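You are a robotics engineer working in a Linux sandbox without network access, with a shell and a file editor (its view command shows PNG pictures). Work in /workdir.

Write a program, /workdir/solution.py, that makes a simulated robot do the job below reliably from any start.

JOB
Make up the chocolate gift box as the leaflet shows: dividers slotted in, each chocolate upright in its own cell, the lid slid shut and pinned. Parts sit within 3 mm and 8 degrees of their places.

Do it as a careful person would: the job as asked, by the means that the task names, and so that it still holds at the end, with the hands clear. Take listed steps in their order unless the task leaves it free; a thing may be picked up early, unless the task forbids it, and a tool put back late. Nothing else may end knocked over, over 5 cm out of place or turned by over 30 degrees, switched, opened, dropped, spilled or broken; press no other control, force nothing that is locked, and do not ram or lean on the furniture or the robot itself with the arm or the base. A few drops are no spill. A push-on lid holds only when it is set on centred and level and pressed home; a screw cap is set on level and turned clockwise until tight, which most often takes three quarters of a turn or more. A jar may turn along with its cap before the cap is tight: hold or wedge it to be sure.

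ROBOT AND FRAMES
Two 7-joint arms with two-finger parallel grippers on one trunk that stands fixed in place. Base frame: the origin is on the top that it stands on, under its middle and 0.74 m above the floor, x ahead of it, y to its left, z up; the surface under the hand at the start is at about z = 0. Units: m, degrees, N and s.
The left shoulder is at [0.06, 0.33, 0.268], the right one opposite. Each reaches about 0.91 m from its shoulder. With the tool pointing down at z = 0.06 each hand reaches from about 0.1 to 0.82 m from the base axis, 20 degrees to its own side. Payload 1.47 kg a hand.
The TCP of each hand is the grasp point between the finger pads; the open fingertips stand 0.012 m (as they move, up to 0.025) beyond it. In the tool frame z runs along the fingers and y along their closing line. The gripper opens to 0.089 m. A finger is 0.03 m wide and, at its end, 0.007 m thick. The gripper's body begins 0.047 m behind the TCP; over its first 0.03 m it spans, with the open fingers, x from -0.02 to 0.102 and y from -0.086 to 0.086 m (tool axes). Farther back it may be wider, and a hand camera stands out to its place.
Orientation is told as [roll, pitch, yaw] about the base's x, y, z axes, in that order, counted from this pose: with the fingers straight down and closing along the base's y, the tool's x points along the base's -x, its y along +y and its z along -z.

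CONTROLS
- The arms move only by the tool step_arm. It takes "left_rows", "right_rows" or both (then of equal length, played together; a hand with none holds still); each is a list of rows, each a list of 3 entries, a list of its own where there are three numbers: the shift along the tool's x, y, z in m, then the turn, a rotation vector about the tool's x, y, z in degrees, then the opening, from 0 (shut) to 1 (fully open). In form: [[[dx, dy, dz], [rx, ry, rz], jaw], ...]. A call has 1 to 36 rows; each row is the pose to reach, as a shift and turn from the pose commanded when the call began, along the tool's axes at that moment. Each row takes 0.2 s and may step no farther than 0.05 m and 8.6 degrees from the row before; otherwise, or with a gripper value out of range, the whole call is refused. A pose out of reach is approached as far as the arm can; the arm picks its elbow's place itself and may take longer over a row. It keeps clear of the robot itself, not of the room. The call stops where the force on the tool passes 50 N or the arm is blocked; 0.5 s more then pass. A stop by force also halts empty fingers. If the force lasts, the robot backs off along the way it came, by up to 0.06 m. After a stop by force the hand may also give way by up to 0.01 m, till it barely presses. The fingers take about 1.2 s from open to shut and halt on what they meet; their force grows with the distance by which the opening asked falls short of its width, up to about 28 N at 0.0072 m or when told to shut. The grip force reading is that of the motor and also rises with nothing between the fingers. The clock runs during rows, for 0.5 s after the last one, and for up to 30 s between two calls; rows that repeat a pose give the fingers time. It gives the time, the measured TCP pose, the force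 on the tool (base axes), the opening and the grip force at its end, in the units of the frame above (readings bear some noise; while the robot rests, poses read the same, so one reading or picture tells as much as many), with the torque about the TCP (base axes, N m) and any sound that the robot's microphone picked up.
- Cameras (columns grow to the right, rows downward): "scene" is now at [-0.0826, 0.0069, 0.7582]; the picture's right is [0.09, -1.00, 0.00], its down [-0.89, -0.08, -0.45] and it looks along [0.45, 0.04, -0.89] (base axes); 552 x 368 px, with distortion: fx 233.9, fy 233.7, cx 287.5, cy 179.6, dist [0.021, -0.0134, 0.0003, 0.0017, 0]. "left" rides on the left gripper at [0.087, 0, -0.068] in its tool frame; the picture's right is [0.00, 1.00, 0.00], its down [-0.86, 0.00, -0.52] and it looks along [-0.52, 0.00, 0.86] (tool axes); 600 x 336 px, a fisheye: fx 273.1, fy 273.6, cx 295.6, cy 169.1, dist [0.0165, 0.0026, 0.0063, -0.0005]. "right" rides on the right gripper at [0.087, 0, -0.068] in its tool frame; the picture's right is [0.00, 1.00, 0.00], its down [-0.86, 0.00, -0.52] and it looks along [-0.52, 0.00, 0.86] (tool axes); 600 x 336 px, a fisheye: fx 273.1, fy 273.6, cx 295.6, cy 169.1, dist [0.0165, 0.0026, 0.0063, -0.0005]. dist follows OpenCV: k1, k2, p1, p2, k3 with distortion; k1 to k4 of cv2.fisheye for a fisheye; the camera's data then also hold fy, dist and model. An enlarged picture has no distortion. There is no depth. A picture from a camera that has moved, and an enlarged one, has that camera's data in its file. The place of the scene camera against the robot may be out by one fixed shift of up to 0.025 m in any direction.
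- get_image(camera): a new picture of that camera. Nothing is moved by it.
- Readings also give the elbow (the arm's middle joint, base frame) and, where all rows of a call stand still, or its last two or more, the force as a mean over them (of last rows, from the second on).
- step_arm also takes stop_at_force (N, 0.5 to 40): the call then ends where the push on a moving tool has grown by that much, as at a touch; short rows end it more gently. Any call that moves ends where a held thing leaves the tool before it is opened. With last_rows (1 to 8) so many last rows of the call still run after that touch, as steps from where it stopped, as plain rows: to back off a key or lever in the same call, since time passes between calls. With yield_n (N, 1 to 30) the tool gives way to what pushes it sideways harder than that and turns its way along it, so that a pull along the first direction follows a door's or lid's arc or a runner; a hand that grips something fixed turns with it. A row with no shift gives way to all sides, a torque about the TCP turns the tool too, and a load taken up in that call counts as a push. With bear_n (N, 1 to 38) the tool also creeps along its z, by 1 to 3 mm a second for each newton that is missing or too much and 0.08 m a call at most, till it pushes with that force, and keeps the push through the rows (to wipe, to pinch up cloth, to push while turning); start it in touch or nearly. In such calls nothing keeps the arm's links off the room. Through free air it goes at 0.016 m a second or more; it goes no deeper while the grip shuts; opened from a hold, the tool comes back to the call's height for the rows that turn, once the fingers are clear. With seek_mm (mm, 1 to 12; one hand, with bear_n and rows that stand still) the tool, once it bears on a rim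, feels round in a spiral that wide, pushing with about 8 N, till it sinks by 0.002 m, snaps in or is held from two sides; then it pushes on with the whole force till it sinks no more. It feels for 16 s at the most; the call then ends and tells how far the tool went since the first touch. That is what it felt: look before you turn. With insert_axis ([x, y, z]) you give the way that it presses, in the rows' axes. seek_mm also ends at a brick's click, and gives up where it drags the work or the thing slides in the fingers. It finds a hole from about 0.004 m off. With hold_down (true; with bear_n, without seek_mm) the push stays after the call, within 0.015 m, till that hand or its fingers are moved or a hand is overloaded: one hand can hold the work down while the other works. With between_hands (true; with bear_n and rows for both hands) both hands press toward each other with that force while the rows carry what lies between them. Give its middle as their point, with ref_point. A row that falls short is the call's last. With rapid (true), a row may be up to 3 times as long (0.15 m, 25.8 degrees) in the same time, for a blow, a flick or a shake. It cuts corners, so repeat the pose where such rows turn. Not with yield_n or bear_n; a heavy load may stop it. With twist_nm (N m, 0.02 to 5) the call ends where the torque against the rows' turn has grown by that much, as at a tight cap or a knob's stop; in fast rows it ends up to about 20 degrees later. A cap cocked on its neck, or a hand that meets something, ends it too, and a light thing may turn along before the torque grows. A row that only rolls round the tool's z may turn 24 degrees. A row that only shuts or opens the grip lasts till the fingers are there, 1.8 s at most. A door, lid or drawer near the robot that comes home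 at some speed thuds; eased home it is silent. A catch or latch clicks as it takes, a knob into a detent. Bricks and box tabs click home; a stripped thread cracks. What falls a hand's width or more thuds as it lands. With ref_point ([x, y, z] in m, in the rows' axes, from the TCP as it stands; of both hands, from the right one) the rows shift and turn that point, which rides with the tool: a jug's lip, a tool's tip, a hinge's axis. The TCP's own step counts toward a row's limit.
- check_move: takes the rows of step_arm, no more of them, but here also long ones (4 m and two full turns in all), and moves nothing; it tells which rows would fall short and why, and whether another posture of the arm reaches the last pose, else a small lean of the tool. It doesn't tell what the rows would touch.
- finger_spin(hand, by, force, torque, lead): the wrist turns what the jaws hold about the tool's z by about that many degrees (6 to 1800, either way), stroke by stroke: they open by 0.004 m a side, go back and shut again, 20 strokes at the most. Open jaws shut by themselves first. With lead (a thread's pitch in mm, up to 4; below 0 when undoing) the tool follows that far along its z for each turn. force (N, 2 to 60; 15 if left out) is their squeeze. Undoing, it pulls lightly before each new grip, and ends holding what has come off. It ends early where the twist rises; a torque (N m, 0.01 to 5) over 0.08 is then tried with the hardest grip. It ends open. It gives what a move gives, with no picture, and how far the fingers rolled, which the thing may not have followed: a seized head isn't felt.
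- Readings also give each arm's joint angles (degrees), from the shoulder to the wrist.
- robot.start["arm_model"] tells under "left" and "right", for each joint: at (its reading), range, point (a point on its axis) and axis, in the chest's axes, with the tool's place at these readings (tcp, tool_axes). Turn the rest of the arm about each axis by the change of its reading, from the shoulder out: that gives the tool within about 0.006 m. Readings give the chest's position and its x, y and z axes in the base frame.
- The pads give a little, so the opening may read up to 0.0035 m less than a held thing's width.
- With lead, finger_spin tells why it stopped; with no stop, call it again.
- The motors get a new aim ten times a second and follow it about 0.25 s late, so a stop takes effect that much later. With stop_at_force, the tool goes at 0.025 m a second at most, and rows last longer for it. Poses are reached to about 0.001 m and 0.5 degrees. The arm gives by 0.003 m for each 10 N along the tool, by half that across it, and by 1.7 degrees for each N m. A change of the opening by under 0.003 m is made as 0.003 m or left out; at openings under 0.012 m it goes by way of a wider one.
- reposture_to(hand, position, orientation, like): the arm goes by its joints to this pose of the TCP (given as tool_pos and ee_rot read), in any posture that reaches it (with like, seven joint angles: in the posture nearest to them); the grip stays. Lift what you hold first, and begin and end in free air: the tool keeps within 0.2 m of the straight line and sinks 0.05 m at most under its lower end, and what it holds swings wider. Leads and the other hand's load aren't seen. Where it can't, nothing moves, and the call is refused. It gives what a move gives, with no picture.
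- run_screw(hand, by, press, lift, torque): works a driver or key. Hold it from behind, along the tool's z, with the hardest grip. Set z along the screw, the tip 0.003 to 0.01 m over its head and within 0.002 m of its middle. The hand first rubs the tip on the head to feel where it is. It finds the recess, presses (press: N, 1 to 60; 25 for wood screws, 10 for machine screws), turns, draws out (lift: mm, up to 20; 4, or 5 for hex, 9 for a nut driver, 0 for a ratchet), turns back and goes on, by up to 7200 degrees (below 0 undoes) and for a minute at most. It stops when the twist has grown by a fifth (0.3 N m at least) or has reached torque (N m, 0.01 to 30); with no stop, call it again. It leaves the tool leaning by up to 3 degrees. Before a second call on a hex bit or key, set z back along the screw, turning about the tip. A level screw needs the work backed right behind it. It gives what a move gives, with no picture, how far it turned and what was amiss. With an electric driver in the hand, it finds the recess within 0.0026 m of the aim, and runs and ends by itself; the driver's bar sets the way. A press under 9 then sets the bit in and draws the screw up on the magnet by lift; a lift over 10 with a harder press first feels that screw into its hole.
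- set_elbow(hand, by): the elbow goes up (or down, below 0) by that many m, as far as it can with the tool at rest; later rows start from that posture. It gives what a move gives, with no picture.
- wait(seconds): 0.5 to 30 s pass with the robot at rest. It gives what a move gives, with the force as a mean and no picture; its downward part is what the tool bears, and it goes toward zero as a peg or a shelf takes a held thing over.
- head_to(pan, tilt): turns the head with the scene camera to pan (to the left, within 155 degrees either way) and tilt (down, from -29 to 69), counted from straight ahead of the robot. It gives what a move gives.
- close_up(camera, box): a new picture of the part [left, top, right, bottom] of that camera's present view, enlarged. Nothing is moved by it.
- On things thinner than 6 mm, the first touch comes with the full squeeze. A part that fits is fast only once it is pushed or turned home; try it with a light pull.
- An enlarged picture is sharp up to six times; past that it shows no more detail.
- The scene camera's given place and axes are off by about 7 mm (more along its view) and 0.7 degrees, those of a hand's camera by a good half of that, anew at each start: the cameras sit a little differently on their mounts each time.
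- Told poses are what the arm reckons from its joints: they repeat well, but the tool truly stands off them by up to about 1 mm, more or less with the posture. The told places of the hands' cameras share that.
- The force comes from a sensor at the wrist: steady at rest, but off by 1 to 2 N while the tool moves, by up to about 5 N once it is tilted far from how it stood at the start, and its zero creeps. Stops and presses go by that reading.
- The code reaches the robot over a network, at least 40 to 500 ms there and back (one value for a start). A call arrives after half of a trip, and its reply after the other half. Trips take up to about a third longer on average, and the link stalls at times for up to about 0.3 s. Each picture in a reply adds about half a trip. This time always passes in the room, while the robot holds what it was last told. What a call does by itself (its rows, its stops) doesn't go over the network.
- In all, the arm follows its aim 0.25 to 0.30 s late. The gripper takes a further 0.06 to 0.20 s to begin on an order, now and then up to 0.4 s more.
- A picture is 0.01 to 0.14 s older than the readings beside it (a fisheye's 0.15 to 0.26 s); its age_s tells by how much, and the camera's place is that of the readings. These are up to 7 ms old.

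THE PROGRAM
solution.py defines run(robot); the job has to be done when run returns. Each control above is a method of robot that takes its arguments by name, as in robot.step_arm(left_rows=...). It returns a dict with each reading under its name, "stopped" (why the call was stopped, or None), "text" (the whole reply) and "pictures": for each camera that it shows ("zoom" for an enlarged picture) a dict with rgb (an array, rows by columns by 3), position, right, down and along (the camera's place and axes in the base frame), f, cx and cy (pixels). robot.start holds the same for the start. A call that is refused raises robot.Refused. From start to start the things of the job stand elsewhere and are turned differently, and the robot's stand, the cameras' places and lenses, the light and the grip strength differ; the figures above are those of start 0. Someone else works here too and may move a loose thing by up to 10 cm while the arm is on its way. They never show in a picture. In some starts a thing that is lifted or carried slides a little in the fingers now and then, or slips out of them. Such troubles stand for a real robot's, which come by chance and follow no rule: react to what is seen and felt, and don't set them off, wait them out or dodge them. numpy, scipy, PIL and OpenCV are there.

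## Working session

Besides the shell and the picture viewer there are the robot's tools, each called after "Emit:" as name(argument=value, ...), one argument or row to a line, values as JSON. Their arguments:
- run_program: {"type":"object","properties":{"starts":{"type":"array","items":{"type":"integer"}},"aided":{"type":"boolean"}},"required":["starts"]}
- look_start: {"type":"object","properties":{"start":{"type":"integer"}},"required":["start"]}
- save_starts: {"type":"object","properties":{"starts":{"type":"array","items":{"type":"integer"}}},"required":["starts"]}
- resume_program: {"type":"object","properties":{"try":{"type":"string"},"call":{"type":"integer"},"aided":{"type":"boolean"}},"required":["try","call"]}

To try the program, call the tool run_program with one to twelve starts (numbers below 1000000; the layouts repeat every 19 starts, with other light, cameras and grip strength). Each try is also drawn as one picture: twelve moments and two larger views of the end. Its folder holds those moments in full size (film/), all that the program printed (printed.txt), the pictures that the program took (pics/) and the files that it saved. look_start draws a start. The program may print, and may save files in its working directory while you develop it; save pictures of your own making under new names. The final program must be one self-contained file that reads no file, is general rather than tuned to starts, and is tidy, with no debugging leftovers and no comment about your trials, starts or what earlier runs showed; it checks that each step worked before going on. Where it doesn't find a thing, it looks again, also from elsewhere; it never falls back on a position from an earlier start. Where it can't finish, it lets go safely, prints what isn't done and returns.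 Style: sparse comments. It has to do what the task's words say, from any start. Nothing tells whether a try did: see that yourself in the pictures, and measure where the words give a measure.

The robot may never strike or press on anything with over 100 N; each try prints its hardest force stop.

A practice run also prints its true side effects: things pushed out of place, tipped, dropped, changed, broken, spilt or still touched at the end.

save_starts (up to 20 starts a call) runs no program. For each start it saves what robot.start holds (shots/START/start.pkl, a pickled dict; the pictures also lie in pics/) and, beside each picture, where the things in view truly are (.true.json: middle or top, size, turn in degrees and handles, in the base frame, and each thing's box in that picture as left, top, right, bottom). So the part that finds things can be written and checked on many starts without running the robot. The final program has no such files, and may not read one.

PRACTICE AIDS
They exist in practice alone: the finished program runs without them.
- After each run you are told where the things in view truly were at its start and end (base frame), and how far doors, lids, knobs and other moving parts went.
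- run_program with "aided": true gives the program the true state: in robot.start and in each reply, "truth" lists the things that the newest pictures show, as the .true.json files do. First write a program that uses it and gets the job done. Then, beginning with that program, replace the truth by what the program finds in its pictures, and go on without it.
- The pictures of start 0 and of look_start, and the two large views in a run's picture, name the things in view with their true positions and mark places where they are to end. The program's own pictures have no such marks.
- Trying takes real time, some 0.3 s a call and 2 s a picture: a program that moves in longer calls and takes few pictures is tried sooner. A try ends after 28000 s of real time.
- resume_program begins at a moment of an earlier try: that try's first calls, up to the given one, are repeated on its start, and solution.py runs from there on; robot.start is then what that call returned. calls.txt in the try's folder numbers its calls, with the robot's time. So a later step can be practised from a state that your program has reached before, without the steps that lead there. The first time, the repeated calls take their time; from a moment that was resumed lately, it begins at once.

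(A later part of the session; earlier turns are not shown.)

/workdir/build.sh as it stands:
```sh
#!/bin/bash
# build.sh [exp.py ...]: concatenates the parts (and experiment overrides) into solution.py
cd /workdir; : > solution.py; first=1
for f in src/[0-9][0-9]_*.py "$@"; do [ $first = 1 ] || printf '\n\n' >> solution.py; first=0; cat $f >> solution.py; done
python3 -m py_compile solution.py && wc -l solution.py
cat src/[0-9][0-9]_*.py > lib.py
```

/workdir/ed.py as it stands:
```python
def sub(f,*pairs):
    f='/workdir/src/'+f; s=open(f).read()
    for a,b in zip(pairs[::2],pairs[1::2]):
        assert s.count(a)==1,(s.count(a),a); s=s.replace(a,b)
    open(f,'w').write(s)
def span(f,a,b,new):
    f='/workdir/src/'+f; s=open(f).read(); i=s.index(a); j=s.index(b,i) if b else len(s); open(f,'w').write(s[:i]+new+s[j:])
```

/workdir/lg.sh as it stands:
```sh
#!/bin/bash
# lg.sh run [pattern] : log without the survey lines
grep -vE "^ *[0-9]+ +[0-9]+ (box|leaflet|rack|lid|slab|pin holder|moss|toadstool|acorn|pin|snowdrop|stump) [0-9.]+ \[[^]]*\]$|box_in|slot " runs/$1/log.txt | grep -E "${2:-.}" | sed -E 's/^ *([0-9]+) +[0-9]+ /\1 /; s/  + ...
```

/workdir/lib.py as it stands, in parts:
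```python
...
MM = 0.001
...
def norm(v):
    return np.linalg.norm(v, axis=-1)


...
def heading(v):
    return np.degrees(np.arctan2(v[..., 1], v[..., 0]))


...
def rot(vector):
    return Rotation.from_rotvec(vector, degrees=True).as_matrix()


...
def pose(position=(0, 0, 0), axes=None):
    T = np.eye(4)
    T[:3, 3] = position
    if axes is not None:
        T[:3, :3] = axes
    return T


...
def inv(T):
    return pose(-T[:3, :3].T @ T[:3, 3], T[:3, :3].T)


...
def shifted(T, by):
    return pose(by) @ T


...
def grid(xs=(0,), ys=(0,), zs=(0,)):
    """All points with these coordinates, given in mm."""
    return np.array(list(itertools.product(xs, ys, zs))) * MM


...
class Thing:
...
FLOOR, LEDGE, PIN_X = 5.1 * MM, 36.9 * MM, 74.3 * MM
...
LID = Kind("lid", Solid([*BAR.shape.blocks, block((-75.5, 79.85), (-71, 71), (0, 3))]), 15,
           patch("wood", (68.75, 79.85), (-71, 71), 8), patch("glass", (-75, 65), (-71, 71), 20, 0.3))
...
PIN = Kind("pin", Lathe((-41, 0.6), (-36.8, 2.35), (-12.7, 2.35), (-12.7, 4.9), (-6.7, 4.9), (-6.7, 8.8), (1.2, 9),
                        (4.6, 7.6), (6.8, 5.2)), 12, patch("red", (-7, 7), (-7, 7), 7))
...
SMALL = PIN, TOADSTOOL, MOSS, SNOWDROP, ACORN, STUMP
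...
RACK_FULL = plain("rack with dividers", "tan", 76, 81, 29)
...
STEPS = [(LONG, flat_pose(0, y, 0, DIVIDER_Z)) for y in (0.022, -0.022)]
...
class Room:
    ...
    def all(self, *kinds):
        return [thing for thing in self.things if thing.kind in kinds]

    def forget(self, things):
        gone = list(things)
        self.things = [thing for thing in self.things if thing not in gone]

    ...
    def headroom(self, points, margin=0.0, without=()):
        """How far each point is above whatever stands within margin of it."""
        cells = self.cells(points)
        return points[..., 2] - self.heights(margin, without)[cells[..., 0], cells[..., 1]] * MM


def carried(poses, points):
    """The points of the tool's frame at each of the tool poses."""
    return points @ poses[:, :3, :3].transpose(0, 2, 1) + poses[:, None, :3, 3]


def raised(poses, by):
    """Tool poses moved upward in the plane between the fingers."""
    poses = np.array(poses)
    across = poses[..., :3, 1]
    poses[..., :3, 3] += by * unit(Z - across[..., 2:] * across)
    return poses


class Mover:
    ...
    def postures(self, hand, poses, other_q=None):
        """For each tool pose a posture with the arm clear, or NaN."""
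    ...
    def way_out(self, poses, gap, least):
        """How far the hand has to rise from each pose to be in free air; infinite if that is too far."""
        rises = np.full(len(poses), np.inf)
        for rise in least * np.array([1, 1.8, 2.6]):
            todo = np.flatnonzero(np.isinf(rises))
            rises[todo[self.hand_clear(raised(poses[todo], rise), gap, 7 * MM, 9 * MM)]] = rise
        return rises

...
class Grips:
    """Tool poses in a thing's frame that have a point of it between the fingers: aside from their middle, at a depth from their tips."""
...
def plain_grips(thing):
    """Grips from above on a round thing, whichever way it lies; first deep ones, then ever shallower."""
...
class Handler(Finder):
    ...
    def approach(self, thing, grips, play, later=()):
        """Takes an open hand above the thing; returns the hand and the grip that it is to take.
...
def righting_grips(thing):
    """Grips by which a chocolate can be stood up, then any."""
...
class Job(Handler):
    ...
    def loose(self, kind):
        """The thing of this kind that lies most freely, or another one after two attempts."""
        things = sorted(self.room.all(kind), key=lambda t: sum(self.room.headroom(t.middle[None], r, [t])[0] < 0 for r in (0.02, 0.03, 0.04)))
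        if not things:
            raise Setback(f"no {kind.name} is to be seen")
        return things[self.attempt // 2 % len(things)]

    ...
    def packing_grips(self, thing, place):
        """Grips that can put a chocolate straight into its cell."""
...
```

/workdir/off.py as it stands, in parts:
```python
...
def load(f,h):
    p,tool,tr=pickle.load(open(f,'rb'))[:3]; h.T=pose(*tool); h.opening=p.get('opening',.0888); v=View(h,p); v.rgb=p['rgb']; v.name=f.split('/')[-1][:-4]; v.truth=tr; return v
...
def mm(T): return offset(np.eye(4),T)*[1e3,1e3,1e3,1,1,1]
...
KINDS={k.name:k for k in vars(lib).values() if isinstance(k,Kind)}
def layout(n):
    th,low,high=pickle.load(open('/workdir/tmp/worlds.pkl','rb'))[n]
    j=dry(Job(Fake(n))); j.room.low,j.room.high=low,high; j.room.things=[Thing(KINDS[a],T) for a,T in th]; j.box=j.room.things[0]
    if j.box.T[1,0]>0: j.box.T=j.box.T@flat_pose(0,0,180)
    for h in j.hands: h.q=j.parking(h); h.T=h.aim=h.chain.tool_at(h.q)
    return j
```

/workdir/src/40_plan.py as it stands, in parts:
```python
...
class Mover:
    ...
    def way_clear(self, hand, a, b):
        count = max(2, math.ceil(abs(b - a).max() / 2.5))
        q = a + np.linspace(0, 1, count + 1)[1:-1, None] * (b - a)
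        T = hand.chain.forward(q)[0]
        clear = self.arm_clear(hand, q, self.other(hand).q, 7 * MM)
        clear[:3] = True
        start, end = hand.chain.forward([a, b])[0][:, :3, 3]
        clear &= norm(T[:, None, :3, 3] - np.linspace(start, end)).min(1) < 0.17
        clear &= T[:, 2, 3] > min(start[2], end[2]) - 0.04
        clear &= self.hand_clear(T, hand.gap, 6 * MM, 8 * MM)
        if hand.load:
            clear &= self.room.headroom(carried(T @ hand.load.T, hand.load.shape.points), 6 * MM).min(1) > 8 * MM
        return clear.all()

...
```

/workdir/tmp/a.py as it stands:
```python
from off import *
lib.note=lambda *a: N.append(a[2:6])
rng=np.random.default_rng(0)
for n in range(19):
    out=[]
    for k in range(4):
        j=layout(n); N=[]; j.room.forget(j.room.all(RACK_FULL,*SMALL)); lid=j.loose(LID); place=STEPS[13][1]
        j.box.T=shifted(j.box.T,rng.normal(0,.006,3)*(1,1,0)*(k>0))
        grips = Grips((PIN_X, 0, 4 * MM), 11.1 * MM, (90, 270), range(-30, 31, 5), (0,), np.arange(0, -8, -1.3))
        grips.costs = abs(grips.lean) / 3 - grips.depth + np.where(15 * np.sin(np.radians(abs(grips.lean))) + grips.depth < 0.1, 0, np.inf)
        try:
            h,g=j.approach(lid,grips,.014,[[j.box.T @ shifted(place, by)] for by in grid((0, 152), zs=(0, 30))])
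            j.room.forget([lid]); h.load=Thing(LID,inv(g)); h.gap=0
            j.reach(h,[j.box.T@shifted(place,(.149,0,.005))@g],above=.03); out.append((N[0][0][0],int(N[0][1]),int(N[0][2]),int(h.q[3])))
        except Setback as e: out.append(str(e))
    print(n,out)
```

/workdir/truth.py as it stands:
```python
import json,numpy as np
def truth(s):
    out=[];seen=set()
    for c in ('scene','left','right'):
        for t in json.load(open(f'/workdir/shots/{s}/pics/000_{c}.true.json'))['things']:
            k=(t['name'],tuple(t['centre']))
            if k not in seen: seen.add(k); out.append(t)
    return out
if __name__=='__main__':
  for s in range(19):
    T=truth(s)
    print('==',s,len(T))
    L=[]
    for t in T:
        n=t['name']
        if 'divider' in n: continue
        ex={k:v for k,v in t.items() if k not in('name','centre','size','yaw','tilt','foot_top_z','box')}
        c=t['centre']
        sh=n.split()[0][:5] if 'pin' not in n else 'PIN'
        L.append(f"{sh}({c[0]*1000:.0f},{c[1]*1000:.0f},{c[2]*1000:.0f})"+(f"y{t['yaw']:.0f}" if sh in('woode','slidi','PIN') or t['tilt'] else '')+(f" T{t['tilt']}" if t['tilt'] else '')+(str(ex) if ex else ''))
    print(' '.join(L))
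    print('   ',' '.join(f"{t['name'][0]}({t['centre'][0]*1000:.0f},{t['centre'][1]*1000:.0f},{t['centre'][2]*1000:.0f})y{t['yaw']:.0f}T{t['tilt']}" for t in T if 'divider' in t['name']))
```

```bash
cd /workdir && cat src/30_vision.py src/35_round.py src/37_boards.py
```

```text
# ---------------------------------------------------------------- pictures

TABLE_TINT = np.array([-0.09, -0.12])


def sample(image, pixels):
    return cv2.remap(image, pixels.astype(np.float32), None, cv2.INTER_LINEAR, borderMode=cv2.BORDER_REPLICATE)


def raw_tones(image):
    red, green, blue = np.moveaxis(image, -1, 0)
    return np.stack([red - green, green - blue, green], -1)


def table_tint(views):
    """The tint of the table, the bluest large surface, as one camera shows it."""
    tones = np.concatenate([raw_tones(view.image[::4, ::4]).reshape(-1, 3) for view in views])
    tints = tones[tones[:, 2] > np.percentile(tones[:, 2], 20), :2]
    low, high = np.percentile(tints.sum(1), (10, 45))
    return np.median(tints[(tints.sum(1) > low) & (tints.sum(1) < high)], 0)


def coloured(tones, colours):
    values = heading(tones), norm(tones[..., :2]), tones[..., 2]
    return np.any([np.all([(v >= low) & (v <= high) for v, (low, high) in zip(values, COLOURS[name])], 0)
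                   for name in colours.split()], 0)


def screens_of(things):
    return [(thing.T, thing.shape.blocks) for thing in things]


class View:
    """An enlarged picture from a hand's camera."""

    def __init__(self, hand, picture):
        self.hand, self.q = hand, hand.q
        fingers = hand_blocks(hand.opening) + [[-MM], [MM]]
        self.screens = [(hand.T, fingers[fingers[:, 0, 0] < 0.05])]
        self.told = camera_pose(picture)
        self.f, self.centre = picture["f"], np.array([picture["cx"], picture["cy"]])
        self.image = cv2.GaussianBlur(np.log(np.asarray(picture["rgb"], np.float32) + 4), (0, 0), 0.8)
        self.size = np.array(self.image.shape[1::-1])
        self.locate()

    def locate(self):
        self.T = self.hand.error(self.q) @ self.told @ self.hand.mount
        self.eye = self.T[:3, 3]
        return self.T

    def project(self, points):
        local = apply(inv(self.T), points)
        return local[..., :2] / np.maximum(local[..., 2:], MM) * self.f + self.centre

    def rays(self, pixels):
        flat = (pixels - self.centre) / self.f
        return unit(np.concatenate([flat, np.ones_like(flat[..., :1])], -1) @ self.T[:3, :3].T)

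    def tones(self):
        """Red and yellow tint and lightness of each pixel; not a number where the hand is in the way."""
        tones = raw_tones(self.image)
        tones[..., :2] += TABLE_TINT - self.hand.table_tint
        tones[(self.image.max(2) > math.log(253)) & (self.image.min(2) > math.log(225)), :2] = 0
        grid = np.stack(np.meshgrid(*[np.arange(2, n, 5.0) for n in self.size]), -1)
        seen = self.sees(self.eye + 0.2 * self.rays(grid.reshape(-1, 2))).reshape(grid.shape[:2])
        seen = cv2.resize(cv2.erode(np.uint8(seen), None), self.size, interpolation=cv2.INTER_NEAREST) > 0
        tones[~seen] = np.nan
        table = coloured(tones, "table")
        tones[..., 2] -= np.median(tones[table if table.mean() > 0.1 else seen, 2])
        return tones

    def sees(self, points, screens=()):
        """Which points are in the picture and not behind the hand or one of the screens (pose and blocks)."""
        pixels = self.project(points)
        seen = ((pixels > 4) & (pixels < self.size - 5)).all(1)
        for T, blocks in [*self.screens, *screens]:
            seen[seen] = ~blocked(apply(inv(T), points[seen]), apply(inv(T), self.eye), blocks)
        return seen

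    def shows(self, colours, points):
        return coloured(sample(self.tones, self.project(points)[None])[0], colours)

    def covered(self, things, margin):
        """The pixels that these things take up."""
        mask = np.zeros(self.image.shape[:2], np.uint8)
        for thing in things:
            width = max(1, round(2 * margin * self.f / norm(thing.T[:3, 3] - self.eye)))
            for hull in thing.shape.hulls:
                corners = np.minimum(apply(thing.T, hull), (np.inf, np.inf, 0.8 * self.eye[2]))
                if (apply(inv(self.T), corners)[:, 2] > 0.01).all():
                    outline = cv2.convexHull(np.int32(self.project(corners)))
                    cv2.polylines(cv2.fillConvexPoly(mask, outline, 1), [outline], True, 1, width)
        return mask > 0

    def nearest_edges(self, points, directions, reach):
        """For points on a model's edges: the planes of sight through the picture's edges nearby, in the camera's axes."""
        pixels = self.project(points)
        along = unit(self.project(points + 0.1 * MM * directions) - pixels)
        across = along[:, ::-1] * [-1, 1]
        radius = np.maximum(2, reach * self.f / norm(points - self.eye))[:, None]
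        steps = np.arange(-math.ceil(radius.max()) - 2, radius.max() + 2.5, 0.5)
        line = pixels[:, None] + steps[:, None] * across[:, None]
        profile = np.mean([sample(self.image, line + k * along[:, None]) for k in (-2, 0, 2)], 0)
        slope, steps = norm(profile[:, 2:] - profile[:, :-2]), steps[2:-2]
        before, here, after = slope[:, :-2], slope[:, 1:-1], slope[:, 2:]
        peak = (here >= before) & (here >= after) & (here > 0.03) & (abs(steps) <= radius)
        score = peak * np.minimum(here, 0.12) * np.exp(-(steps / radius) ** 2)
        at = np.arange(len(points)), score.argmax(1)
        fine = (before[at] - after[at]) / np.minimum(before[at] - 2 * here[at] + after[at], -1e-6)
        found = pixels + (steps[at[1]] + np.clip(fine / 4, -0.5, 0.5))[:, None] * across
        return unit(np.cross(self.rays(found), self.rays(found + along))) @ self.T[:3, :3], score[at] > 0


def fit_edges(views, shape, T, spread, reach=3 * MM, screens=()):
    """The pose near T that lays the shape's edges on those of the pictures, and the share of them that is found.

    spread is the doubt in T along and about its axes.
    """
    x = np.zeros(6)

    def placed(x):
        return nudged(T, x * spread)

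    def misses(x):
        P = placed(x)
        return np.concatenate([(apply(inv(view.T) @ P, points) * normals).sum(1) for view, points, normals in matches])

    for reach in np.geomspace(reach, 0.5 * MM, 7):
        P, matches, expected = placed(x), [], 0
        for view in views:
            points, directions = shape.edges(apply(inv(P), view.eye))
            seen = view.sees(apply(P, points), screens)
            if seen.any():
                normals, found = view.nearest_edges(apply(P, points[seen]), directions[seen] @ P[:3, :3].T, reach)
                matches.append((view, points[seen][found], normals[found]))
                expected += seen.sum()
        if not matches:
            return T, 0.0
        miss = misses(x)
        J = np.array([misses(x + 1e-3 * step) - miss for step in np.eye(len(x))]).T / 1e-3
        for _ in range(4):
            weight = 1 / (1 + (3 * miss / reach) ** 2) / (0.5 * MM) ** 2
            x = x - np.linalg.solve(J.T @ (J * weight[:, None]) + np.eye(len(x)), J.T @ (weight * miss) + x)
            miss = misses(x)
    return placed(x), float(np.sum(abs(miss) < 0.4 * MM) / expected)


class Mosaic:
    """A level plane at height z as it looks from above, pieced together from pictures."""

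    def __init__(self, views, z, low, high, cell, without=()):
        self.cell = cell
        self.points = np.stack(np.meshgrid(*map(np.arange, low[:2], high[:2], [cell] * 2), [z], indexing="ij"), -1)[:, :, 0]
        self.tones = np.full(self.points.shape, np.nan, np.float32)
        least = np.full(self.points.shape[:2], np.inf)
        for view in views:
            tones = np.where(view.covered(without, 4 * MM)[..., None], np.nan, view.tones)
            tones = sample(tones, view.project(self.points))
            grain = norm(self.points - view.eye) / view.f
            better = (grain < least) & np.isfinite(tones[..., 0])
            self.tones[better], least[better] = tones[better], grain[better]

    def erase(self, middle, radius):
        self.tones[norm((self.points - middle)[..., :2]) < radius] = np.nan

    def best_match(self, patches, yaws=(0,)):
        """The level pose at which the patches fit best, and how well (1 for a perfect patch)."""
        half = math.ceil(max(norm(abs(corners).max(0) + rim) for _, corners, rim, *_ in patches) / self.cell)
        around = np.moveaxis(np.mgrid[-half:half + 1, -half:half + 1], 0, -1) * self.cell
        masks = {colours: np.float32(coloured(self.tones, colours)) for colours, *_ in patches}

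        def area(local, low, high):
            return np.clip(np.minimum(local - low, high - local) / self.cell + 0.5, 0, 1).prod(-1)

        best = None, -np.inf
        for yaw in yaws:
            local = around @ rot(yaw * Z)[:2, :2]
            kernels = dict.fromkeys(masks, 0)
            for colours, (low, high), rim, weight, band in patches:
                whole = area(local, low, high)
                inside, ring = whole - area(local, low + band, high - band), area(local, low - rim, high + rim) - whole
                kernels[colours] += weight * (inside / inside.sum() - ring / max(ring.sum(), 1))
            score = sum(cv2.filter2D(masks[name], -1, kernels[name], borderType=cv2.BORDER_CONSTANT) for name in masks)
            if score.max() > best[1]:
                best = flat_pose(*self.points.reshape(-1, 3)[score.argmax(), :2], yaw), score.max()
        return best
# ---------------------------------------------------------------- round things in pictures

def spiral(count):
    """Directions spread evenly over the sphere."""
    z = np.linspace(1, -1, count)
    return np.array([math.sqrt(1 - h * h) * toward(137.508 * k) + h * Z for k, h in enumerate(z)])


DIRECTIONS = spiral(2500)
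ROUND = (3 * MM, 3 * MM, 3 * MM, 8, 8, 0.01)


def level(T):
    """The same pose of a round thing, with its y axis level."""
    return pose(T[:3, 3], rot(heading(T[:3, 2]) * Z) @ rot(angle_between(T[:3, 2], Z) * Y))


def outline(view, colours, middle, radius):
    """Lines of sight along the outline of the thing that is seen in the direction of middle."""
    tones = np.nan_to_num(view.tones[::2, ::2])
    pixels = np.stack(np.meshgrid(*[np.arange(0, n, 2) for n in view.size]), -1)
    away = norm(np.cross(view.rays(pixels), middle - view.eye)) / radius
    alike, solid = coloured(tones, colours), ~coloured(tones, "table")
    labels = np.uint8(np.select([alike & (away < 0.6), alike & (away < 1.3) | solid & (away < 0.8), away < 1.8],
                                [cv2.GC_FGD, cv2.GC_PR_FGD, cv2.GC_PR_BGD], cv2.GC_BGD))
    if np.sum(labels == cv2.GC_FGD) < 30:
        return None
    image = np.uint8(np.clip(128 + np.dstack([120 * np.tanh(2.5 * tones[..., :2]), 50 * tones[..., 2]]), 0, 255))
    cv2.grabCut(image, labels, None, np.zeros((1, 65)), np.zeros((1, 65)), 4, cv2.GC_INIT_WITH_MASK)
    mask = cv2.morphologyEx(labels & 1, cv2.MORPH_OPEN, cv2.getStructuringElement(cv2.MORPH_ELLIPSE, (7, 7)))
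    contours = cv2.findContours(mask, cv2.RETR_EXTERNAL, cv2.CHAIN_APPROX_NONE)[0]
    return view.rays(2.0 * max(contours, key=len)[:, 0]) if contours else None


def tangent_planes(view, rays, distance, screens):
    """Outward normals of the planes of sight that graze an outline where nothing stands in front of it."""
    sight = unit(rays.mean(0))
    around = rot(np.arange(0, 360, 5)[:, None] * sight) @ unit(np.cross(sight, view.T[:3, 0]))
    reach = rays / (rays @ sight)[:, None] @ around.T
    beside = view.eye + distance * rays[reach.argmax(0)] + 1.2 * MM * around
    return unit(around - reach.max(0)[:, None] * sight)[view.sees(beside, screens)]


def fit_tangents(shape, normals, eyes, axes):
    """For each direction of a round shape's axis: its foot's place between the planes, and the share that it touches."""
    wanted = (normals * eyes).sum(1) - shape.extent(axes @ normals.T)
    weight = np.ones_like(wanted)
    for tolerance in np.geomspace(3 * MM, 0.35 * MM, 8):
        weighted = weight[:, None] * normals.T
        feet = np.linalg.solve(weighted @ normals + 1e-9 * np.eye(3), weighted @ wanted[..., None])[..., 0]
        weight = 1 / (1 + ((feet @ normals.T - wanted) / tolerance) ** 2)
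    return feet, weight.mean(1)


def pin_guesses(views, middles):
    """For each direction of the pin's axis: its head's place, and how much the pictures show a shaft there."""
    across = [np.eye(3) - np.outer(*[unit(middle - view.eye)] * 2) for view, middle in zip(views, middles)]
    head = np.linalg.solve(sum(across), sum(a @ view.eye for a, view in zip(across, views)))
    shaft = head - DIRECTIONS[:, None] * np.linspace(0.015, 0.036, 8)[:, None]
    scores = 0
    for view in views:
        slope = cv2.morphologyEx(view.image, cv2.MORPH_GRADIENT, np.ones((9, 9))).max(2)
        side = 2.35 * MM * unit(np.cross(DIRECTIONS, head - view.eye))[:, None]
        edged = sum(np.minimum(sample(slope, view.project(shaft + sign * side)), 0.25) for sign in (-1, 1))
        scores += ((0.3 + edged) * coloured(sample(view.tones, view.project(shaft)), "tan wood cream")).mean(1)
    return np.tile(head, (len(DIRECTIONS), 1)), scores / len(views) / 2


def outline_near(view, kind, near, radius=0.035):
    T, score = Mosaic([view], near[2], near - radius, near + radius, MM).best_match(kind.patches)
    rays = outline(view, kind.colours, T[:3, 3] + near[2] * Z, kind.shape.radius) if score > 0.2 else None
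    if rays is None:
        raise Setback(f"the {kind.name} is not where it was")
    return rays


def fit_round(views, outlines, kind, near, screens):
    """The pose of a chocolate or the pin, the share of its edges that is found, and its lead over other poses."""
    if kind is PIN:
        places, scores = pin_guesses(views, [view.eye + rays.mean(0) for view, rays in zip(views, outlines)])
    else:
        normals = [tangent_planes(view, rays, norm(near - view.eye), screens) for view, rays in zip(views, outlines)]
        eyes = np.repeat([view.eye for view in views], [len(n) for n in normals], 0)
        places, scores = fit_tangents(kind.shape, np.concatenate(normals), eyes, DIRECTIONS)
    picks = [0]
    for _ in range(5):
        picks.append(np.where((DIRECTIONS @ DIRECTIONS[picks].T).max(1) < (0.997 if kind is PIN else 0.95), scores, 0).argmax())
    fits = []
    for k in picks:
        T, share = fit_edges(views, kind.shape, pose(places[k], upright_along(DIRECTIONS[k])), ROUND, 2 * MM, screens)
        fits.append((share + scores[(DIRECTIONS @ T[:3, 2]) > 0.995].max(), share, T))
    best, share, T = max(fits, key=lambda fit: fit[0])
    return T, share, best - max([score for score, _, other in fits if angle_between(other[:3, 2], T[:3, 2]) > 20], default=0)
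# ---------------------------------------------------------------- dividers in pictures

SLOTS = [pose((0, y * MM, 18.8 * MM)) for y in (-63, 63, -21, 21)]


def divider_in(view, slot):
    """The divider that stands in a slot of the rack, told by the ends and notches along its top, or None."""
    run, shifts = np.arange(-0.1, 0.1, 0.25 * MM), np.arange(-0.018, 0.018, 0.25 * MM)
    top = apply(slot, run[:, None] * X + grid(ys=(-0.6, 0, 0.6), zs=(9.8,))[:, None])
    slope = norm(np.gradient(sample(view.image, view.project(top)).mean(0), axis=0))
    for kind in DIVIDERS:
        marks = [(kind.shape.half - 0.3 * MM, 5, 1)] + [(notch, 25, 2) for notch in kind.shape.notches_on_top]
        scores = np.min([weight * np.interp(shifts + sign * at, run, ndimage.maximum_filter1d(slope, window))
                         for at, window, weight in marks for sign in (-1, 1)], 0)
        if scores.max() > 0.04:
            return Thing(kind, flat_pose(*apply(slot, shifts[scores.argmax()] * X)[:2], heading(slot[:3, 0]), SLOTS[0][2, 3]))
    return None


def slide_of(view, divider):
    """How far a held divider has slid along its length, by where its colour ends in the picture."""
    eye = apply(inv(divider.T), view.eye)
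    outward, half = np.sign(eye[0]) * X, divider.shape.half
    run = np.arange(-0.03, 0.015, 0.25 * MM)[:, None]
    line = (half + run) * outward + grid(ys=(-0.6, 0, 0.6), zs=[8.85 * np.sign(half - abs(eye[0]))])[:, None]
    tints = raw_tones(sample(view.image, view.project(apply(divider.T, line))).mean(0))[:, :2]
    likeness = np.clip(0.13 - norm(tints - np.median(tints[:70], 0)), -0.02, 0.02)
    return run[np.cumsum(likeness).argmax()] * outward


def stray_signs(view, known):
    """For each pixel: whether it shows a divider's wood (1), a known thing (0) or neither (-1), and its edge at twice its angle."""
    tan = coloured(view.tones, "tan")
    told = view.covered(known, 1.5 * MM) | np.isnan(view.tones[..., 0])
    down, right = np.gradient(view.image, axis=(0, 1))
    edge = ((right + 1j * down) ** 2).sum(2)
    edge *= ~view.covered([thing for thing in known if thing.kind in DIVIDERS], MM) / (abs(edge) + 0.025 ** 2)
    signs = np.float32(np.dstack([np.where(told, 0, 2.0 * tan - 1), edge.real, edge.imag]))
    signs[[0, -1]] = signs[:, [0, -1]] = 0
    return signs


def stray_poses(x):
    """Poses from places and from roll, pitch and yaw."""
    poses = np.tile(np.eye(4), (len(x), 1, 1))
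    poses[:, :3, 3], poses[:, :3, :3] = x[:, :3], Rotation.from_euler("xyz", x[:, 3:], degrees=True).as_matrix()
    return poses


def stray_scores(view, signs, shape, poses):
    run = np.linspace(-0.97, 0.97, 18) * shape.half / MM
    face, rims = carried(poses, grid(run, zs=(-6, 0, 6))), view.project(carried(poses, grid(run, (-1.5, 1.5), (-9.85, 9.85))))
    sight = abs(unit(view.eye - poses[:, None, :3, 3]) @ poses[:, :3, :3])[:, 0]
    angle = 2 * np.radians(heading(rims[:, -1] - rims[:, 3]))
    edged = -(sample(signs, rims)[..., 1:].mean(1) * np.c_[np.cos(angle), np.sin(angle)]).sum(1)
    return sample(signs, view.project(face))[..., 0].mean(1) * (sight @ (0, 1, 0.15)) + 0.7 * edged


def find_stray(views, kind, known):
    """The pose of a divider that the pictures show apart from the known things, and the share of its edges that is found."""
    random = np.random.default_rng(0)
    signs, seeds = [stray_signs(view, known) for view in views], []
    for view, sign in zip(views, signs):
        rays = view.rays(np.argwhere(cv2.erode(sign[..., 0], None) > 0)[:, ::-1])
        seeds += list(view.eye + rays * (random.uniform(0, 0.035, (len(rays), 1)) - view.eye[2]) / rays[:, 2:])
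    if len(seeds) < 50:
        raise Setback(f"the {kind.name} is nowhere to be seen")
    fits = []
    for roll in (0, 90):
        x = np.c_[random.choice(seeds, 12000), random.normal((roll, 0, 0), (0, 3, 999), (12000, 3))]
        x[:, :3] += stray_poses(x)[:, :3, 0] * random.uniform(-0.07, 0.07, (len(x), 1))
        for scale in np.geomspace(4, 0.5, 12):
            poses = stray_poses(x)
            scores = sum(stray_scores(view, cv2.GaussianBlur(sign, (0, 0), scale), kind.shape, poses) for view, sign in zip(views, signs))
            scores += 50 * np.minimum(carried(poses, kind.shape.hulls[0])[..., 2].min(1), 0)
            best = x[np.argsort(-scores)[:60]]
            x = np.repeat(best, 40, 0) + random.normal(0, scale, (2400, 6)) * (MM, MM, MM, 3, 1, 0.8) * random.random((2400, 1))
        fits += [fit_edges(views, kind.shape, stray_poses(best)[0] @ pose(axes=rot(flip * X)), (3 * MM, 2 * MM, 2 * MM, 5, 2, 2),
                           2 * MM, screens_of(known)) for flip in (0, 180)]
    note("stray", [round(f[1], 2) for f in fits])
    # Notches show poorly on one that stands, but it hardly ever lands upside down.
    return max(fits, key=lambda fit: fit[1] - 0.1 * (fit[0][2, 2] < -0.9))


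def roll_of(T):
    return math.degrees(math.atan2(T[2, 1], T[2, 2]))
```

```bash
cd /workdir && ./build.sh && cat > tmp/b.py <<'EOF'
from off import *
lib.note=lambda *a: print(*a)
j=layout(4); j.room.forget(j.room.all(RACK_FULL,*SMALL)); lid=j.loose(LID); place=STEPS[13][1]
for t in j.room.things: print(t.kind.name, mm(t.T))
print(j.room.low,j.room.high)
grips = Grips((PIN_X, 0, 4 * MM), 11.1 * MM, (90, 270), range(-30, 31, 5), (0,), np.arange(0, -8, -1.3))
grips.costs = abs(grips.lean) / 3 - grips.depth + np.where(15 * np.sin(np.radians(abs(grips.lean))) + grips.depth < 0.1, 0, np.inf)
h,g=j.approach(lid,grips,.014,[[j.box.T @ shifted(place, by)] for by in grid((0, 152), zs=(0, 30))])
j.room.forget([lid]); h.load=Thing(LID,inv(g)); h.gap=0
goal=j.box.T@shifted(place,(.149,0,.005))@g
print(mm(goal), j.way_out(goal[None],0,.03), j.postures(h,goal[None]))
G=raised(goal,.03)
print(j.postures(h,G[None]))
pts=carried(G[None]@h.load.T,LID.shape.points)
print(j.room.headroom(pts,6*MM).min(), j.room.headroom(pts,6*MM,j.room.zones).min(), norm(pts[0,:,:2]-h.chain.shoulder[:2]).min())
EOF
python3 tmp/b.py 2>&1 | tail -20; PYTHONPATH=. python3 tmp/b.py 2>&1 | tail -20
```

```text
2014 solution.py
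box [ 182.92 -103.92    0.      0.      0.    -86.  ]
leaflet [ 357.55 -101.      0.      0.      0.     -6.  ]
rack [ 177.89 -530.89    0.      0.      0.     78.  ]
lid [ 227.16 -307.95    0.      0.      0.    -89.  ]
slab [193.16  87.     0.     0.     0.     0.  ]
pin holder [193.66 231.42   0.     0.     0.     0.  ]
[-0.06 -0.74] [0.6 0.5]
approach lid right 270.0 -20.0 0.0 -5.2 cost 11.9
[ 208.77 -325.96   74.18  176.48    6.16  -31.12] [0.03] [[  2.32 -34.19   0.   173.24  -0.65  60.95  -1.26]]
[[  2.36 -40.16   0.   170.72  -0.6   69.44  -1.34]]
-0.12810000000000002 0.025899999999999992 0.06739684334089448
Traceback (most recent call last):
  File "/workdir/tmp/b.py", line 1, in <module>
    from off import *
  File "/workdir/off.py", line 1, in <module>
    from lib import *
  File "/workdir/lib.py", line 10, in <module>
    import cv2
ModuleNotFoundError: No module named 'cv2'
```

```bash
cd /workdir && cat > tmp/e.py <<'EOF'
from ed import *
sub('40_plan.py',"""            clear &= self.room.headroom(carried(T @ hand.load.T, hand.load.shape.points), 6 * MM).min(1) > 8 * MM""",
"""            clear &= self.room.headroom(carried(T @ hand.load.T, hand.load.shape.points), 4 * MM, self.room.zones).min(1) > 8 * MM""")
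EOF
python3 tmp/e.py && ./build.sh && time python3 tmp/a.py
```

```text
2014 solution.py
0 [('r', 270, 0, 149), ('r', 270, 0, 149), ('r', 270, 0, 147), ('r', 270, 0, 151)]
1 [('r', 270, 0, 166), ('r', 270, 0, 167), ('r', 270, 0, 166), ('r', 270, 0, 165)]
2 [('r', 270, 0, 173), ('r', 90, 0, 173), ('r', 90, 0, 173), ('r', 270, 0, 173)]
3 [('r', 270, 0, 157), ('r', 270, 0, 156), ('r', 270, 0, 155), ('r', 270, 0, 156)]
4 [('r', 270, -20, 170), ('r', 270, -20, 171), ('r', 270, -20, 171), ('r', 270, -20, 170)]
5 [('r', 270, 0, 170), ('r', 270, 0, 171), ('r', 270, 0, 168), ('r', 270, 0, 172)]
6 [('r', 270, -5, 155), ('r', 270, -5, 156), ('r', 270, -5, 154), ('r', 270, -5, 155)]
7 [('r', 270, 0, 161), ('r', 270, 0, 160), ('r', 270, 0, 161), ('r', 270, 0, 161)]
8 [('r', 270, 0, 155), ('r', 270, 0, 156), ('r', 270, 0, 155), ('r', 270, 0, 156)]
9 [('r', 270, 0, 158), ('r', 270, 0, 158), ('r', 270, 0, 158), ('r', 270, 0, 157)]
10 [('r', 270, 0, 161), ('r', 270, 0, 163), ('r', 270, 0, 162), ('r', 270, 0, 162)]
11 [('r', 270, -10, 171), ('r', 270, -10, 170), ('r', 270, -15, 169), ('r', 270, -10, 171)]
12 [('r', 270, 0, 157), ('r', 270, 0, 157), ('r', 270, 0, 157), ('r', 270, 0, 158)]
13 [('r', 270, 0, 165), ('r', 270, 0, 168), ('r', 270, 0, 166), ('r', 270, 0, 165)]
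14 [('r', 270, 0, 155), ('r', 270, 0, 154), ('r', 270, 0, 154), ('r', 270, 0, 155)]
15 [('r', 270, 0, 157), ('r', 270, 0, 157), ('r', 270, 0, 157), ('r', 270, 0, 158)]
16 [('r', 270, 0, 160), ('r', 270, 0, 158), ('r', 270, 0, 160), ('r', 270, 0, 161)]
17 [('r', 270, 0, 147), ('r', 270, 0, 149), ('r', 270, 0, 146), ('r', 270, 0, 147)]
18 [('r', 270, 0, 166), ('r', 270, 0, 163), ('r', 270, 0, 167), ('r', 270, 0, 165)]
real	0m26.492s
user	0m26.173s
sys	0m0.410s
```

```bash
cd /workdir && cat truth.py; python3 - <<'EOF'
from truth import truth
for t in (truth(4) if isinstance(truth(4),list) else truth(4).items()): print(t)
EOF
./lg.sh 026_start60 'inspect moss|approach moss|SETBACK' 140 | tail -20; ./lg.sh 026_start42 'inspect|approach' 140 | tail -32
```

```text
import json,numpy as np
def truth(s):
    out=[];seen=set()
    for c in ('scene','left','right'):
        for t in json.load(open(f'/workdir/shots/{s}/pics/000_{c}.true.json'))['things']:
            k=(t['name'],tuple(t['centre']))
            if k not in seen: seen.add(k); out.append(t)
    return out
if __name__=='__main__':
  for s in range(19):
    T=truth(s)
    print('==',s,len(T))
    L=[]
    for t in T:
        n=t['name']
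        if 'divider' in n: continue
        ex={k:v for k,v in t.items() if k not in('name','centre','size','yaw','tilt','foot_top_z','box')}
        c=t['centre']
        sh=n.split()[0][:5] if 'pin' not in n else 'PIN'
        L.append(f"{sh}({c[0]*1000:.0f},{c[1]*1000:.0f},{c[2]*1000:.0f})"+(f"y{t['yaw']:.0f}" if sh in('woode','slidi','PIN') or t['tilt'] else '')+(f" T{t['tilt']}" if t['tilt'] else '')+(str(ex) if ex else ''))
    print(' '.join(L))
    print('   ',' '.join(f"{t['name'][0]}({t['centre'][0]*1000:.0f},{t['centre'][1]*1000:.0f},{t['centre'][2]*1000:.0f})y{t['yaw']:.0f}T{t['tilt']}" for t in T if 'divider' in t['name']))
{'name': 'wooden chocolate box', 'centre': [0.185, -0.104, 0.023], 'size': [0.16, 0.151, 0.046], 'yaw': -88.0, 'tilt': 0, 'foot_top_z': [0.0, 0.046], 'box': [251, 97, 336, 180]}
{'name': 'long divider', 'centre': [0.116, -0.513, 0.019], 'size': [0.144, 0.003, 0.02], 'yaw': -103.0, 'tilt': 0, 'foot_top_z': [0.009, 0.029], 'box': [458, 117, 483, 122]}
{'name': 'long divider', 'centre': [0.157, -0.522, 0.019], 'size': [0.144, 0.003, 0.02], 'yaw': -103.0, 'tilt': 0, 'foot_top_z': [0.009, 0.029], 'box': [446, 102, 474, 106]}
{'name': 'short divider', 'centre': [0.198, -0.532, 0.019], 'size': [0.135, 0.003, 0.02], 'yaw': -103.0, 'tilt': 0, 'foot_top_z': [0.009, 0.029], 'box': [434, 85, 467, 91]}
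{'name': 'short divider', 'centre': [0.239, -0.541, 0.019], 'size': [0.135, 0.003, 0.02], 'yaw': -103.0, 'tilt': 0, 'foot_top_z': [0.009, 0.029], 'box': [429, 69, 464, 75]}
{'name': 'moss chocolate', 'centre': [0.257, 0.198, 0.013], 'size': [0.028, 0.028, 0.026], 'yaw': 136.0, 'tilt': 0, 'foot_top_z': [0.0, 0.026], 'box': [157, 139, 170, 152]}
{'name': 'toadstool chocolate', 'centre': [0.06, -0.08, 0.014], 'size': [0.028, 0.028, 0.027], 'yaw': -132.0, 'tilt': 0, 'foot_top_z': [0.0, 0.027], 'box': [292, 185, 303, 198]}
{'name': 'stump chocolate', 'centre': [0.305, -0.023, 0.012], 'size': [0.029, 0.029, 0.024], 'yaw': -11.0, 'tilt': 0, 'foot_top_z': [0.0, 0.024], 'box': [242, 96, 253, 110]}
{'name': 'snowdrop chocolate', 'centre': [0.32, 0.05, 0.011], 'size': [0.028, 0.028, 0.028], 'yaw': -46.0, 'tilt': 121, 'foot_top_z': [-0.012, 0.034], 'box': [211, 101, 223, 114]}
{'name': 'acorn chocolate', 'centre': [0.077, 0.046, 0.013], 'size': [0.029, 0.029, 0.029], 'yaw': -85.0, 'tilt': 108, 'foot_top_z': [-0.007, 0.033], 'box': [237, 192, 250, 205]}
{'name': 'moss chocolate', 'centre': [0.206, 0.153, 0.025], 'size': [0.028, 0.028, 0.026], 'yaw': 111.0, 'tilt': 0, 'foot_top_z': [0.012, 0.038], 'box': [180, 153, 192, 165]}
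{'name': 'toadstool chocolate', 'centre': [0.082, 0.095, 0.013], 'size': [0.028, 0.028, 0.027], 'yaw': -83.0, 'tilt': 95, 'foot_top_z': [-0.007, 0.033], 'box': [216, 196, 230, 209]}
{'name': 'stump chocolate', 'centre': [0.116, 0.237, 0.012], 'size': [0.029, 0.029, 0.024], 'yaw': 151.0, 'tilt': 0, 'foot_top_z': [0.0, 0.024], 'box': [155, 200, 169, 213]}
{'name': 'snowdrop chocolate', 'centre': [0.068, -0.204, 0.014], 'size': [0.028, 0.028, 0.028], 'yaw': 30.0, 'tilt': 0, 'foot_top_z': [0.0, 0.028], 'box': [340, 169, 353, 181]}
{'name': 'sliding lid', 'centre': [0.228, -0.306, 0.009], 'size': [0.156, 0.142, 0.018], 'yaw': -89.0, 'tilt': 0, 'foot_top_z': [0.0, 0.018], 'box': [328, 67, 390, 136]}
{'name': 'toadstool lock pin', 'centre': [0.016, 0.189, 0.006], 'size': [0.018, 0.018, 0.048], 'yaw': -143.0, 'tilt': 78, 'foot_top_z': [-0.009, 0.022], 'box': [184, 234, 199, 252]}
684 inspect moss [459.28 244.87 12.12] tilt 3 share 0.94 lead 0.36
691 approach moss left 130.0 0.0 0.0 0.0 cost 0.0
792 inspect moss [144.89 261.94 12.87] tilt 2 share 0.90 lead 0.37
792 SETBACK there is no room for the fingers beside the moss
861 inspect moss [144.87 261.56 12.62] tilt 2 share 1.00 lead 0.44
861 SETBACK there is no room for the fingers beside the moss
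935 inspect moss [144.98 261.71 12.72] tilt 4 share 0.91 lead 0.38
935 SETBACK there is no room for the fingers beside the moss
1005 inspect moss [144.83 261.72 12.61] tilt 2 share 0.87 lead 0.26
1005 SETBACK there is no room for the fingers beside the moss
1074 inspect moss [144.9 261.79 12.62] tilt 1 share 0.99 lead 0.50
1074 SETBACK there is no room for the fingers beside the moss
1143 inspect moss [144.79 261.67 12.64] tilt 4 share 0.97 lead 0.40
1143 SETBACK there is no room for the fingers beside the moss
826 inspect snowdrop [ 400.14 -464.86 12.17] tilt 0 share 0.93 lead 0.68
834 approach snowdrop right 50.0 0.0 0.0 0.0 cost 0.0
888 inspect moss [256.41 198.11 12.41] tilt 3 share 0.91 lead 0.40
895 approach moss left 90.0 0.0 0.0 0.0 cost 0.0
945 inspect acorn [79.32 45.76 13.89] tilt 109 share 0.72 lead 0.11
956 inspect acorn [79.37 45.72 13.92] tilt 110 share 0.75 lead 0.42
1137 inspect acorn [79.92 45.58 14.58] tilt 108 share 0.66 lead 0.16
1143 inspect acorn [80.33 45.66 14.64] tilt 106 share 0.67 lead 0.17
1161 approach acorn right 260.0 -15.0 -5.0 5.0 cost 7.4
1198 inspect acorn [ 400.22 -443.24 13.93] tilt 108 share 0.88 lead 0.23
1202 inspect acorn [ 400.28 -443.48 13.85] tilt 108 share 0.87 lead 0.41
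1213 approach acorn right 180.0 85.0 -9.0 4.0 cost 6.2
1249 inspect acorn [ 401.29 -452.73 12.38] tilt 1 share 0.93 lead 0.53
1257 approach acorn right 60.0 0.0 0.0 0.0 cost 0.0
1312 inspect moss [205.3 152.97 24.2 ] tilt 1 share 0.99 lead 0.45
1319 approach moss left 130.0 0.0 10.0 0.0 cost 6.7
1439 inspect stump [116.4 236.92 12.33] tilt 2 share 0.74 lead 0.29
1446 approach stump left 120.0 -25.0 5.0 4.0 cost 0.3
1477 inspect stump [420.46 254.5 12.47] tilt 2 share 0.82 lead 0.17
1482 inspect stump [420.43 254.6 12.13] tilt 3 share 0.81 lead 0.23
1491 approach stump left 170.0 0.0 -10.0 0.0 cost 6.4
1574 inspect toadstool [86.42 95.33 14.78] tilt 20 share 0.79 lead 0.03
1580 inspect toadstool [83.83 95.08 13.41] tilt 95 share 0.83 lead 0.24
1587 approach toadstool left 195.0 55.0 9.0 4.0 cost 7.3
1626 inspect toadstool [411. 255.54 11.43] tilt 0 share 0.91 lead 0.76
1633 approach toadstool left 180.0 0.0 0.0 0.0 cost 0.0
1695 approach lid right 270.0 -10.0 0.0 -2.6 cost 5.9
1800 approach lid right 270.0 -10.0 0.0 -2.6 cost 5.9
1896 approach lid right 270.0 -10.0 0.0 -2.6 cost 5.9
2006 approach lid right 270.0 -10.0 0.0 -2.6 cost 5.9
2102 approach lid right 270.0 -10.0 0.0 -2.6 cost 5.9
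2210 approach lid right 270.0 -10.0 0.0 -2.6 cost 5.9
```

```bash
cd /workdir && cat > tmp/c.py <<'EOF'
from off import *
N=[]
lib.note=lambda *a: N.append(a)
rng=np.random.default_rng(int(sys.argv[2]) if len(sys.argv)>2 else 0)
pin_grips = Grips(-2 * MM * Z, 18 * MM, range(0, 360, 15), range(-35, 21, 5), (0, -4, 4, -7, 7, -10, 10), (3, 5))
pin_grips.costs = abs(pin_grips.lean) / 30 + abs(pin_grips.aside) / 5 - pin_grips.depth / 3
def attempt(j,thing,place):
    sets=[('F',[pin_grips] if thing.kind is PIN else j.packing_grips(thing,place)),('O',plain_grips(thing) if thing.kind is PIN else righting_grips(thing))]
    for tag,ch in sets:
        for i,g in enumerate(ch):
            try:
                h,_=j.approach(thing,g,.009); return f"{tag}{i}{h.side[0]}"
            except NoWay: pass
    return 'NONE'
for n in eval(sys.argv[1]):
    out=[]; t0=time.time()
    for t in truth(n):
        if 'choc' not in t['name'] and 'lock pin' not in t['name'] or 'box' in t['name']: continue
        kind=PIN if 'pin' in t['name'] else KINDS[t['name'].split()[0]]
        j=layout(n); c=np.array(t['centre'])
        near=min(j.room.all(*SMALL),key=lambda u:norm((u.middle-c)[:2]))
        if norm((near.middle-c)[:2])>.03: near=Thing(kind,pose(c)); j.room.things.append(near)
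        j.room.forget(j.room.all(RACK_FULL))
        if kind is PIN:
            head=near.T[:3,3]; a=heading(head-c); j.room.forget([u for u in j.room.all(LID,*SMALL) if u is not near])
        else: a=rng.uniform(0,360)
        th=Thing(kind,pose(c,rot(a*Z)@rot(t['tilt']*Y))); th.T=shifted(th.T,c-th.middle)
        j.room.forget([near]); j.room.things.append(th)
        place=[p for k,p in STEPS if k is kind][0]
        r=attempt(j,th,place)
        if r[:2]!='F0': out.append(f"{kind.name[:4]}({c[0]*1e3:.0f},{c[1]*1e3:.0f})T{t['tilt']}:{r}")
    print(n,'%.0fs'%(time.time()-t0),' '.join(out),flush=True)
EOF
(python3 tmp/c.py 'range(0,10)' > tmp/c0.txt 2>&1 &) ; python3 tmp/c.py 'range(10,19)' > tmp/c1.txt 2>&1; sleep 20; cat tmp/c0.txt tmp/c1.txt
```

```text
0 3s 
1 4s moss(197,209)T0:O0l snow(148,108)T121:O0l
2 4s moss(203,310)T0:O0l stum(383,233)T94:O0l snow(415,82)T121:O0l
3 4s moss(145,262)T0:O1l stum(232,386)T0:O0l
4 4s snow(320,50)T121:O0l acor(77,46)T108:O1r toad(82,95)T95:O0l stum(116,237)T0:O0l snow(68,-204)T0:O0r pin(16,189)T78:O0l
5 8s moss(399,242)T0:NONE toad(410,180)T0:NONE stum(187,190)T0:O0l snow(403,19)T121:O1r moss(355,191)T0:NONE toad(347,364)T0:NONE snow(151,-186)T0:O0r pin(117,223)T78:O0l
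6 4s toad(245,220)T0:O1l
7 4s stum(199,276)T0:O0l pin(357,300)T78:O0l
8 9s moss(309,131)T0:NONE toad(476,168)T0:O3l stum(357,402)T0:O1l snow(474,83)T0:O3l acor(205,-63)T0:O0r moss(322,219)T0:NONE toad(279,350)T0:NONE stum(468,296)T0:O5l snow(238,250)T0:O0l pin(400,374)T6:NONE
9 4s acor(214,278)T0:O0l pin(163,231)T78:O0l
10 4s toad(405,68)T95:O1l snow(221,266)T0:O0l
11 6s moss(238,313)T0:O0l snow(126,178)T0:O0l moss(141,-174)T0:O0r toad(318,-33)T95:O1r pin(324,358)T78:O0l
12 3s pin(435,343)T78:O0l
13 4s snow(169,-311)T0:O0r acor(144,-243)T0:O0r pin(267,195)T78:O0l
14 3s moss(309,425)T148:O0l snow(229,233)T121:O0l
15 3s moss(203,284)T180:O0l
16 4s toad(172,201)T0:O0l snow(255,70)T121:O0l toad(232,307)T126:O1l snow(392,213)T121:O0l
17 3s toad(465,207)T95:O0l
18 4s toad(184,-211)T0:O0r pin(153,132)T78:O0l
```

```bash
cd /workdir && cat > tmp/b.py <<'EOF'
from off import *
for n in (5,8):
    j=layout(n); print(n,j.room.low,j.room.high)
    print(' | '.join('%s %.0f,%.0f y%.0f'%(t.kind.name,*mm(t.T)[[0,1,5]]) for t in j.room.things))
    print(' | '.join('%s %.0f,%.0f,%.0f'%(t['name'][:9],*(np.array(t['centre'])*1e3)) for t in truth(n)))
EOF
python3 tmp/b.py; head -40 runs/026_start43/log.txt | cut -c1-100
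```

```text
5 [-0.06 -0.7 ] [0.7  0.55]
box 284,-75 y-85 | leaflet 214,258 y-1 | rack 428,-467 y115 | lid 296,-258 y-90 | slab 24,349 y2 | rack with dividers 428,-467 y115 | acorn 156,-27 y0 | pin 100,219 y0 | stump 556,-303 y0 | stump 558,-205 y0 | stump 576,-255 y0 | stump 530,-277 y0 | stump 528,-253 y0 | stump 578,-173 y0 | snowdrop 150,-187 y0 | stump 412,-173 y0 | snowdrop 402,27 y0 | stump 186,189 y0 | snowdrop 560,-91 y0 | stump 576,-285 y0 | stump 534,-193 y0 | stump 508,1 y0 | stump 538,-11 y0 | stump 508,-29 y0 | snowdrop 532,-45 y0 | stump 550,-241 y0 | snowdrop 474,-19 y0 | snowdrop 500,-273 y0 | snowdrop 502,-305 y0 | snowdrop 498,-243 y0 | snowdrop 524,-221 y0 | snowdrop 494,-213 y0 | stump 530,-317 y0 | snowdrop 470,25 y0 | snowdrop 500,25 y0 | snowdrop 532,23 y0 | snowdrop 578,-135 y0 | snowdrop 578,-105 y0
wooden ch 283,-75,23 | long divi 364,-492,19 | long divi 402,-474,19 | short div 440,-457,19 | short div 478,-439,19 | moss choc 399,242,13 | toadstool 410,180,14 | stump cho 187,190,12 | snowdrop  403,19,11 | acorn cho 157,-28,15 | moss choc 355,191,25 | toadstool 347,364,14 | stump cho 407,-172,12 | snowdrop  151,-186,14 | sliding l 295,-260,9 | toadstool 117,223,6
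8 [-0.06 -0.64] [0.74 0.6 ]
box 374,-46 y-87 | leaflet 260,164 y1 | rack 251,-405 y104 | lid 339,-226 y-90 | slab 51,-345 y8 | rack with dividers 251,-405 y104 | acorn 209,-66 y0 | stump 613,-238 y0 | stump 595,-188 y0 | snowdrop 237,252 y0 | stump 355,404 y0 | snowdrop 577,-50 y0 | snowdrop 593,-14 y0 | snowdrop 565,-90 y0 | snowdrop 595,-80 y0 | snowdrop 613,-58 y0 | stump 565,-264 y0 | stump 595,-258 y0 | stump 587,-224 y0 | stump 567,-234 y0 | stump 615,-168 y0 | stump 617,-286 y0 | stump 587,-286 y0 | snowdrop 537,-278 y0 | snowdrop 537,-248 y0 | stump 615,10 y0 | snowdrop 615,-28 y0 | snowdrop 537,-218 y0 | snowdrop 565,-198 y0 | snowdrop 537,-188 y0 | snowdrop 615,-116 y0 | snowdrop 537,-88 y0 | snowdrop 537,-118 y0
wooden ch 373,-45,23 | long divi 186,-418,19 | long divi 226,-408,19 | short div 267,-398,19 | short div 308,-387,19 | moss choc 309,131,25 | toadstool 476,168,14 | stump cho 357,402,12 | snowdrop  474,83,14 | acorn cho 205,-63,15 | moss choc 322,219,25 | toadstool 279,350,14 | stump cho 468,296,12 | snowdrop  238,250,14 | sliding l 335,-225,9 | toadstool 400,374,30
   0    0 /workdir/runs/026_start43 [0.4515, 0.0988, 0.275]
   0    0 STEP long divider [ 0. 22.]
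  36   43 box 0.82 [284.   -75.15  95.  ]
  36   48 leaflet 2.17 [213.55 258.34  -1.  ]
  36   51 rack 0.7 [ 428.   -467.11  115.  ]
  36   57 lid 0.99 [ 296.   -258.05  -90.  ]
  36   58 slab 0.64 [ 24.   349.31   2.  ]
  36   59 pin holder 0.22 [ 550.49 -186.09    0.  ]
  36   59 acorn 0.66 [156. -27.]
  36   60 pin 0.43 [100. 219.]
  36   61 stump 0.36 [ 556. -303.]
  36   61 stump 0.31 [ 558. -205.]
  36   62 stump 0.29 [ 576. -255.]
  36   62 stump 0.23 [ 530. -277.]
  36   63 stump 0.22 [ 528. -253.]
  36   63 stump 0.21 [ 578. -173.]
  36   65 snowdrop 0.9 [ 150. -187.]
  36   66 stump 0.87 [ 412. -173.]
  36   67 snowdrop 0.87 [402.  27.]
  36   68 stump 0.86 [186. 189.]
  36   69 snowdrop 0.68 [560. -91.]
  36   70 stump 0.64 [ 576. -285.]
  36   71 stump 0.58 [ 534. -193.]
  36   72 stump 0.56 [508.   1.]
  36   73 stump 0.58 [538. -11.]
  36   75 stump 0.66 [508. -29.]
  36   76 snowdrop 0.7 [532. -45.]
  36   78 stump 0.55 [ 550. -241.]
  36   80 snowdrop 0.74 [474. -19.]
  36   82 snowdrop 0.65 [ 500. -273.]
  36   84 snowdrop 0.75 [ 502. -305.]
  36   85 snowdrop 0.69 [ 498. -243.]
  36   87 snowdrop 0.66 [ 524. -221.]
  36   88 snowdrop 0.69 [ 494. -213.]
  36   90 stump 0.66 [ 530. -317.]
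  36   91 snowdrop 0.64 [470.  25.]
  36   93 snowdrop 0.61 [500.  25.]
  36   96 snowdrop 0.65 [532.  23.]
  36   99 snowdrop 0.57 [ 578. -135.]
  36  101 snowdrop 0.55 [ 578. -105.]
```

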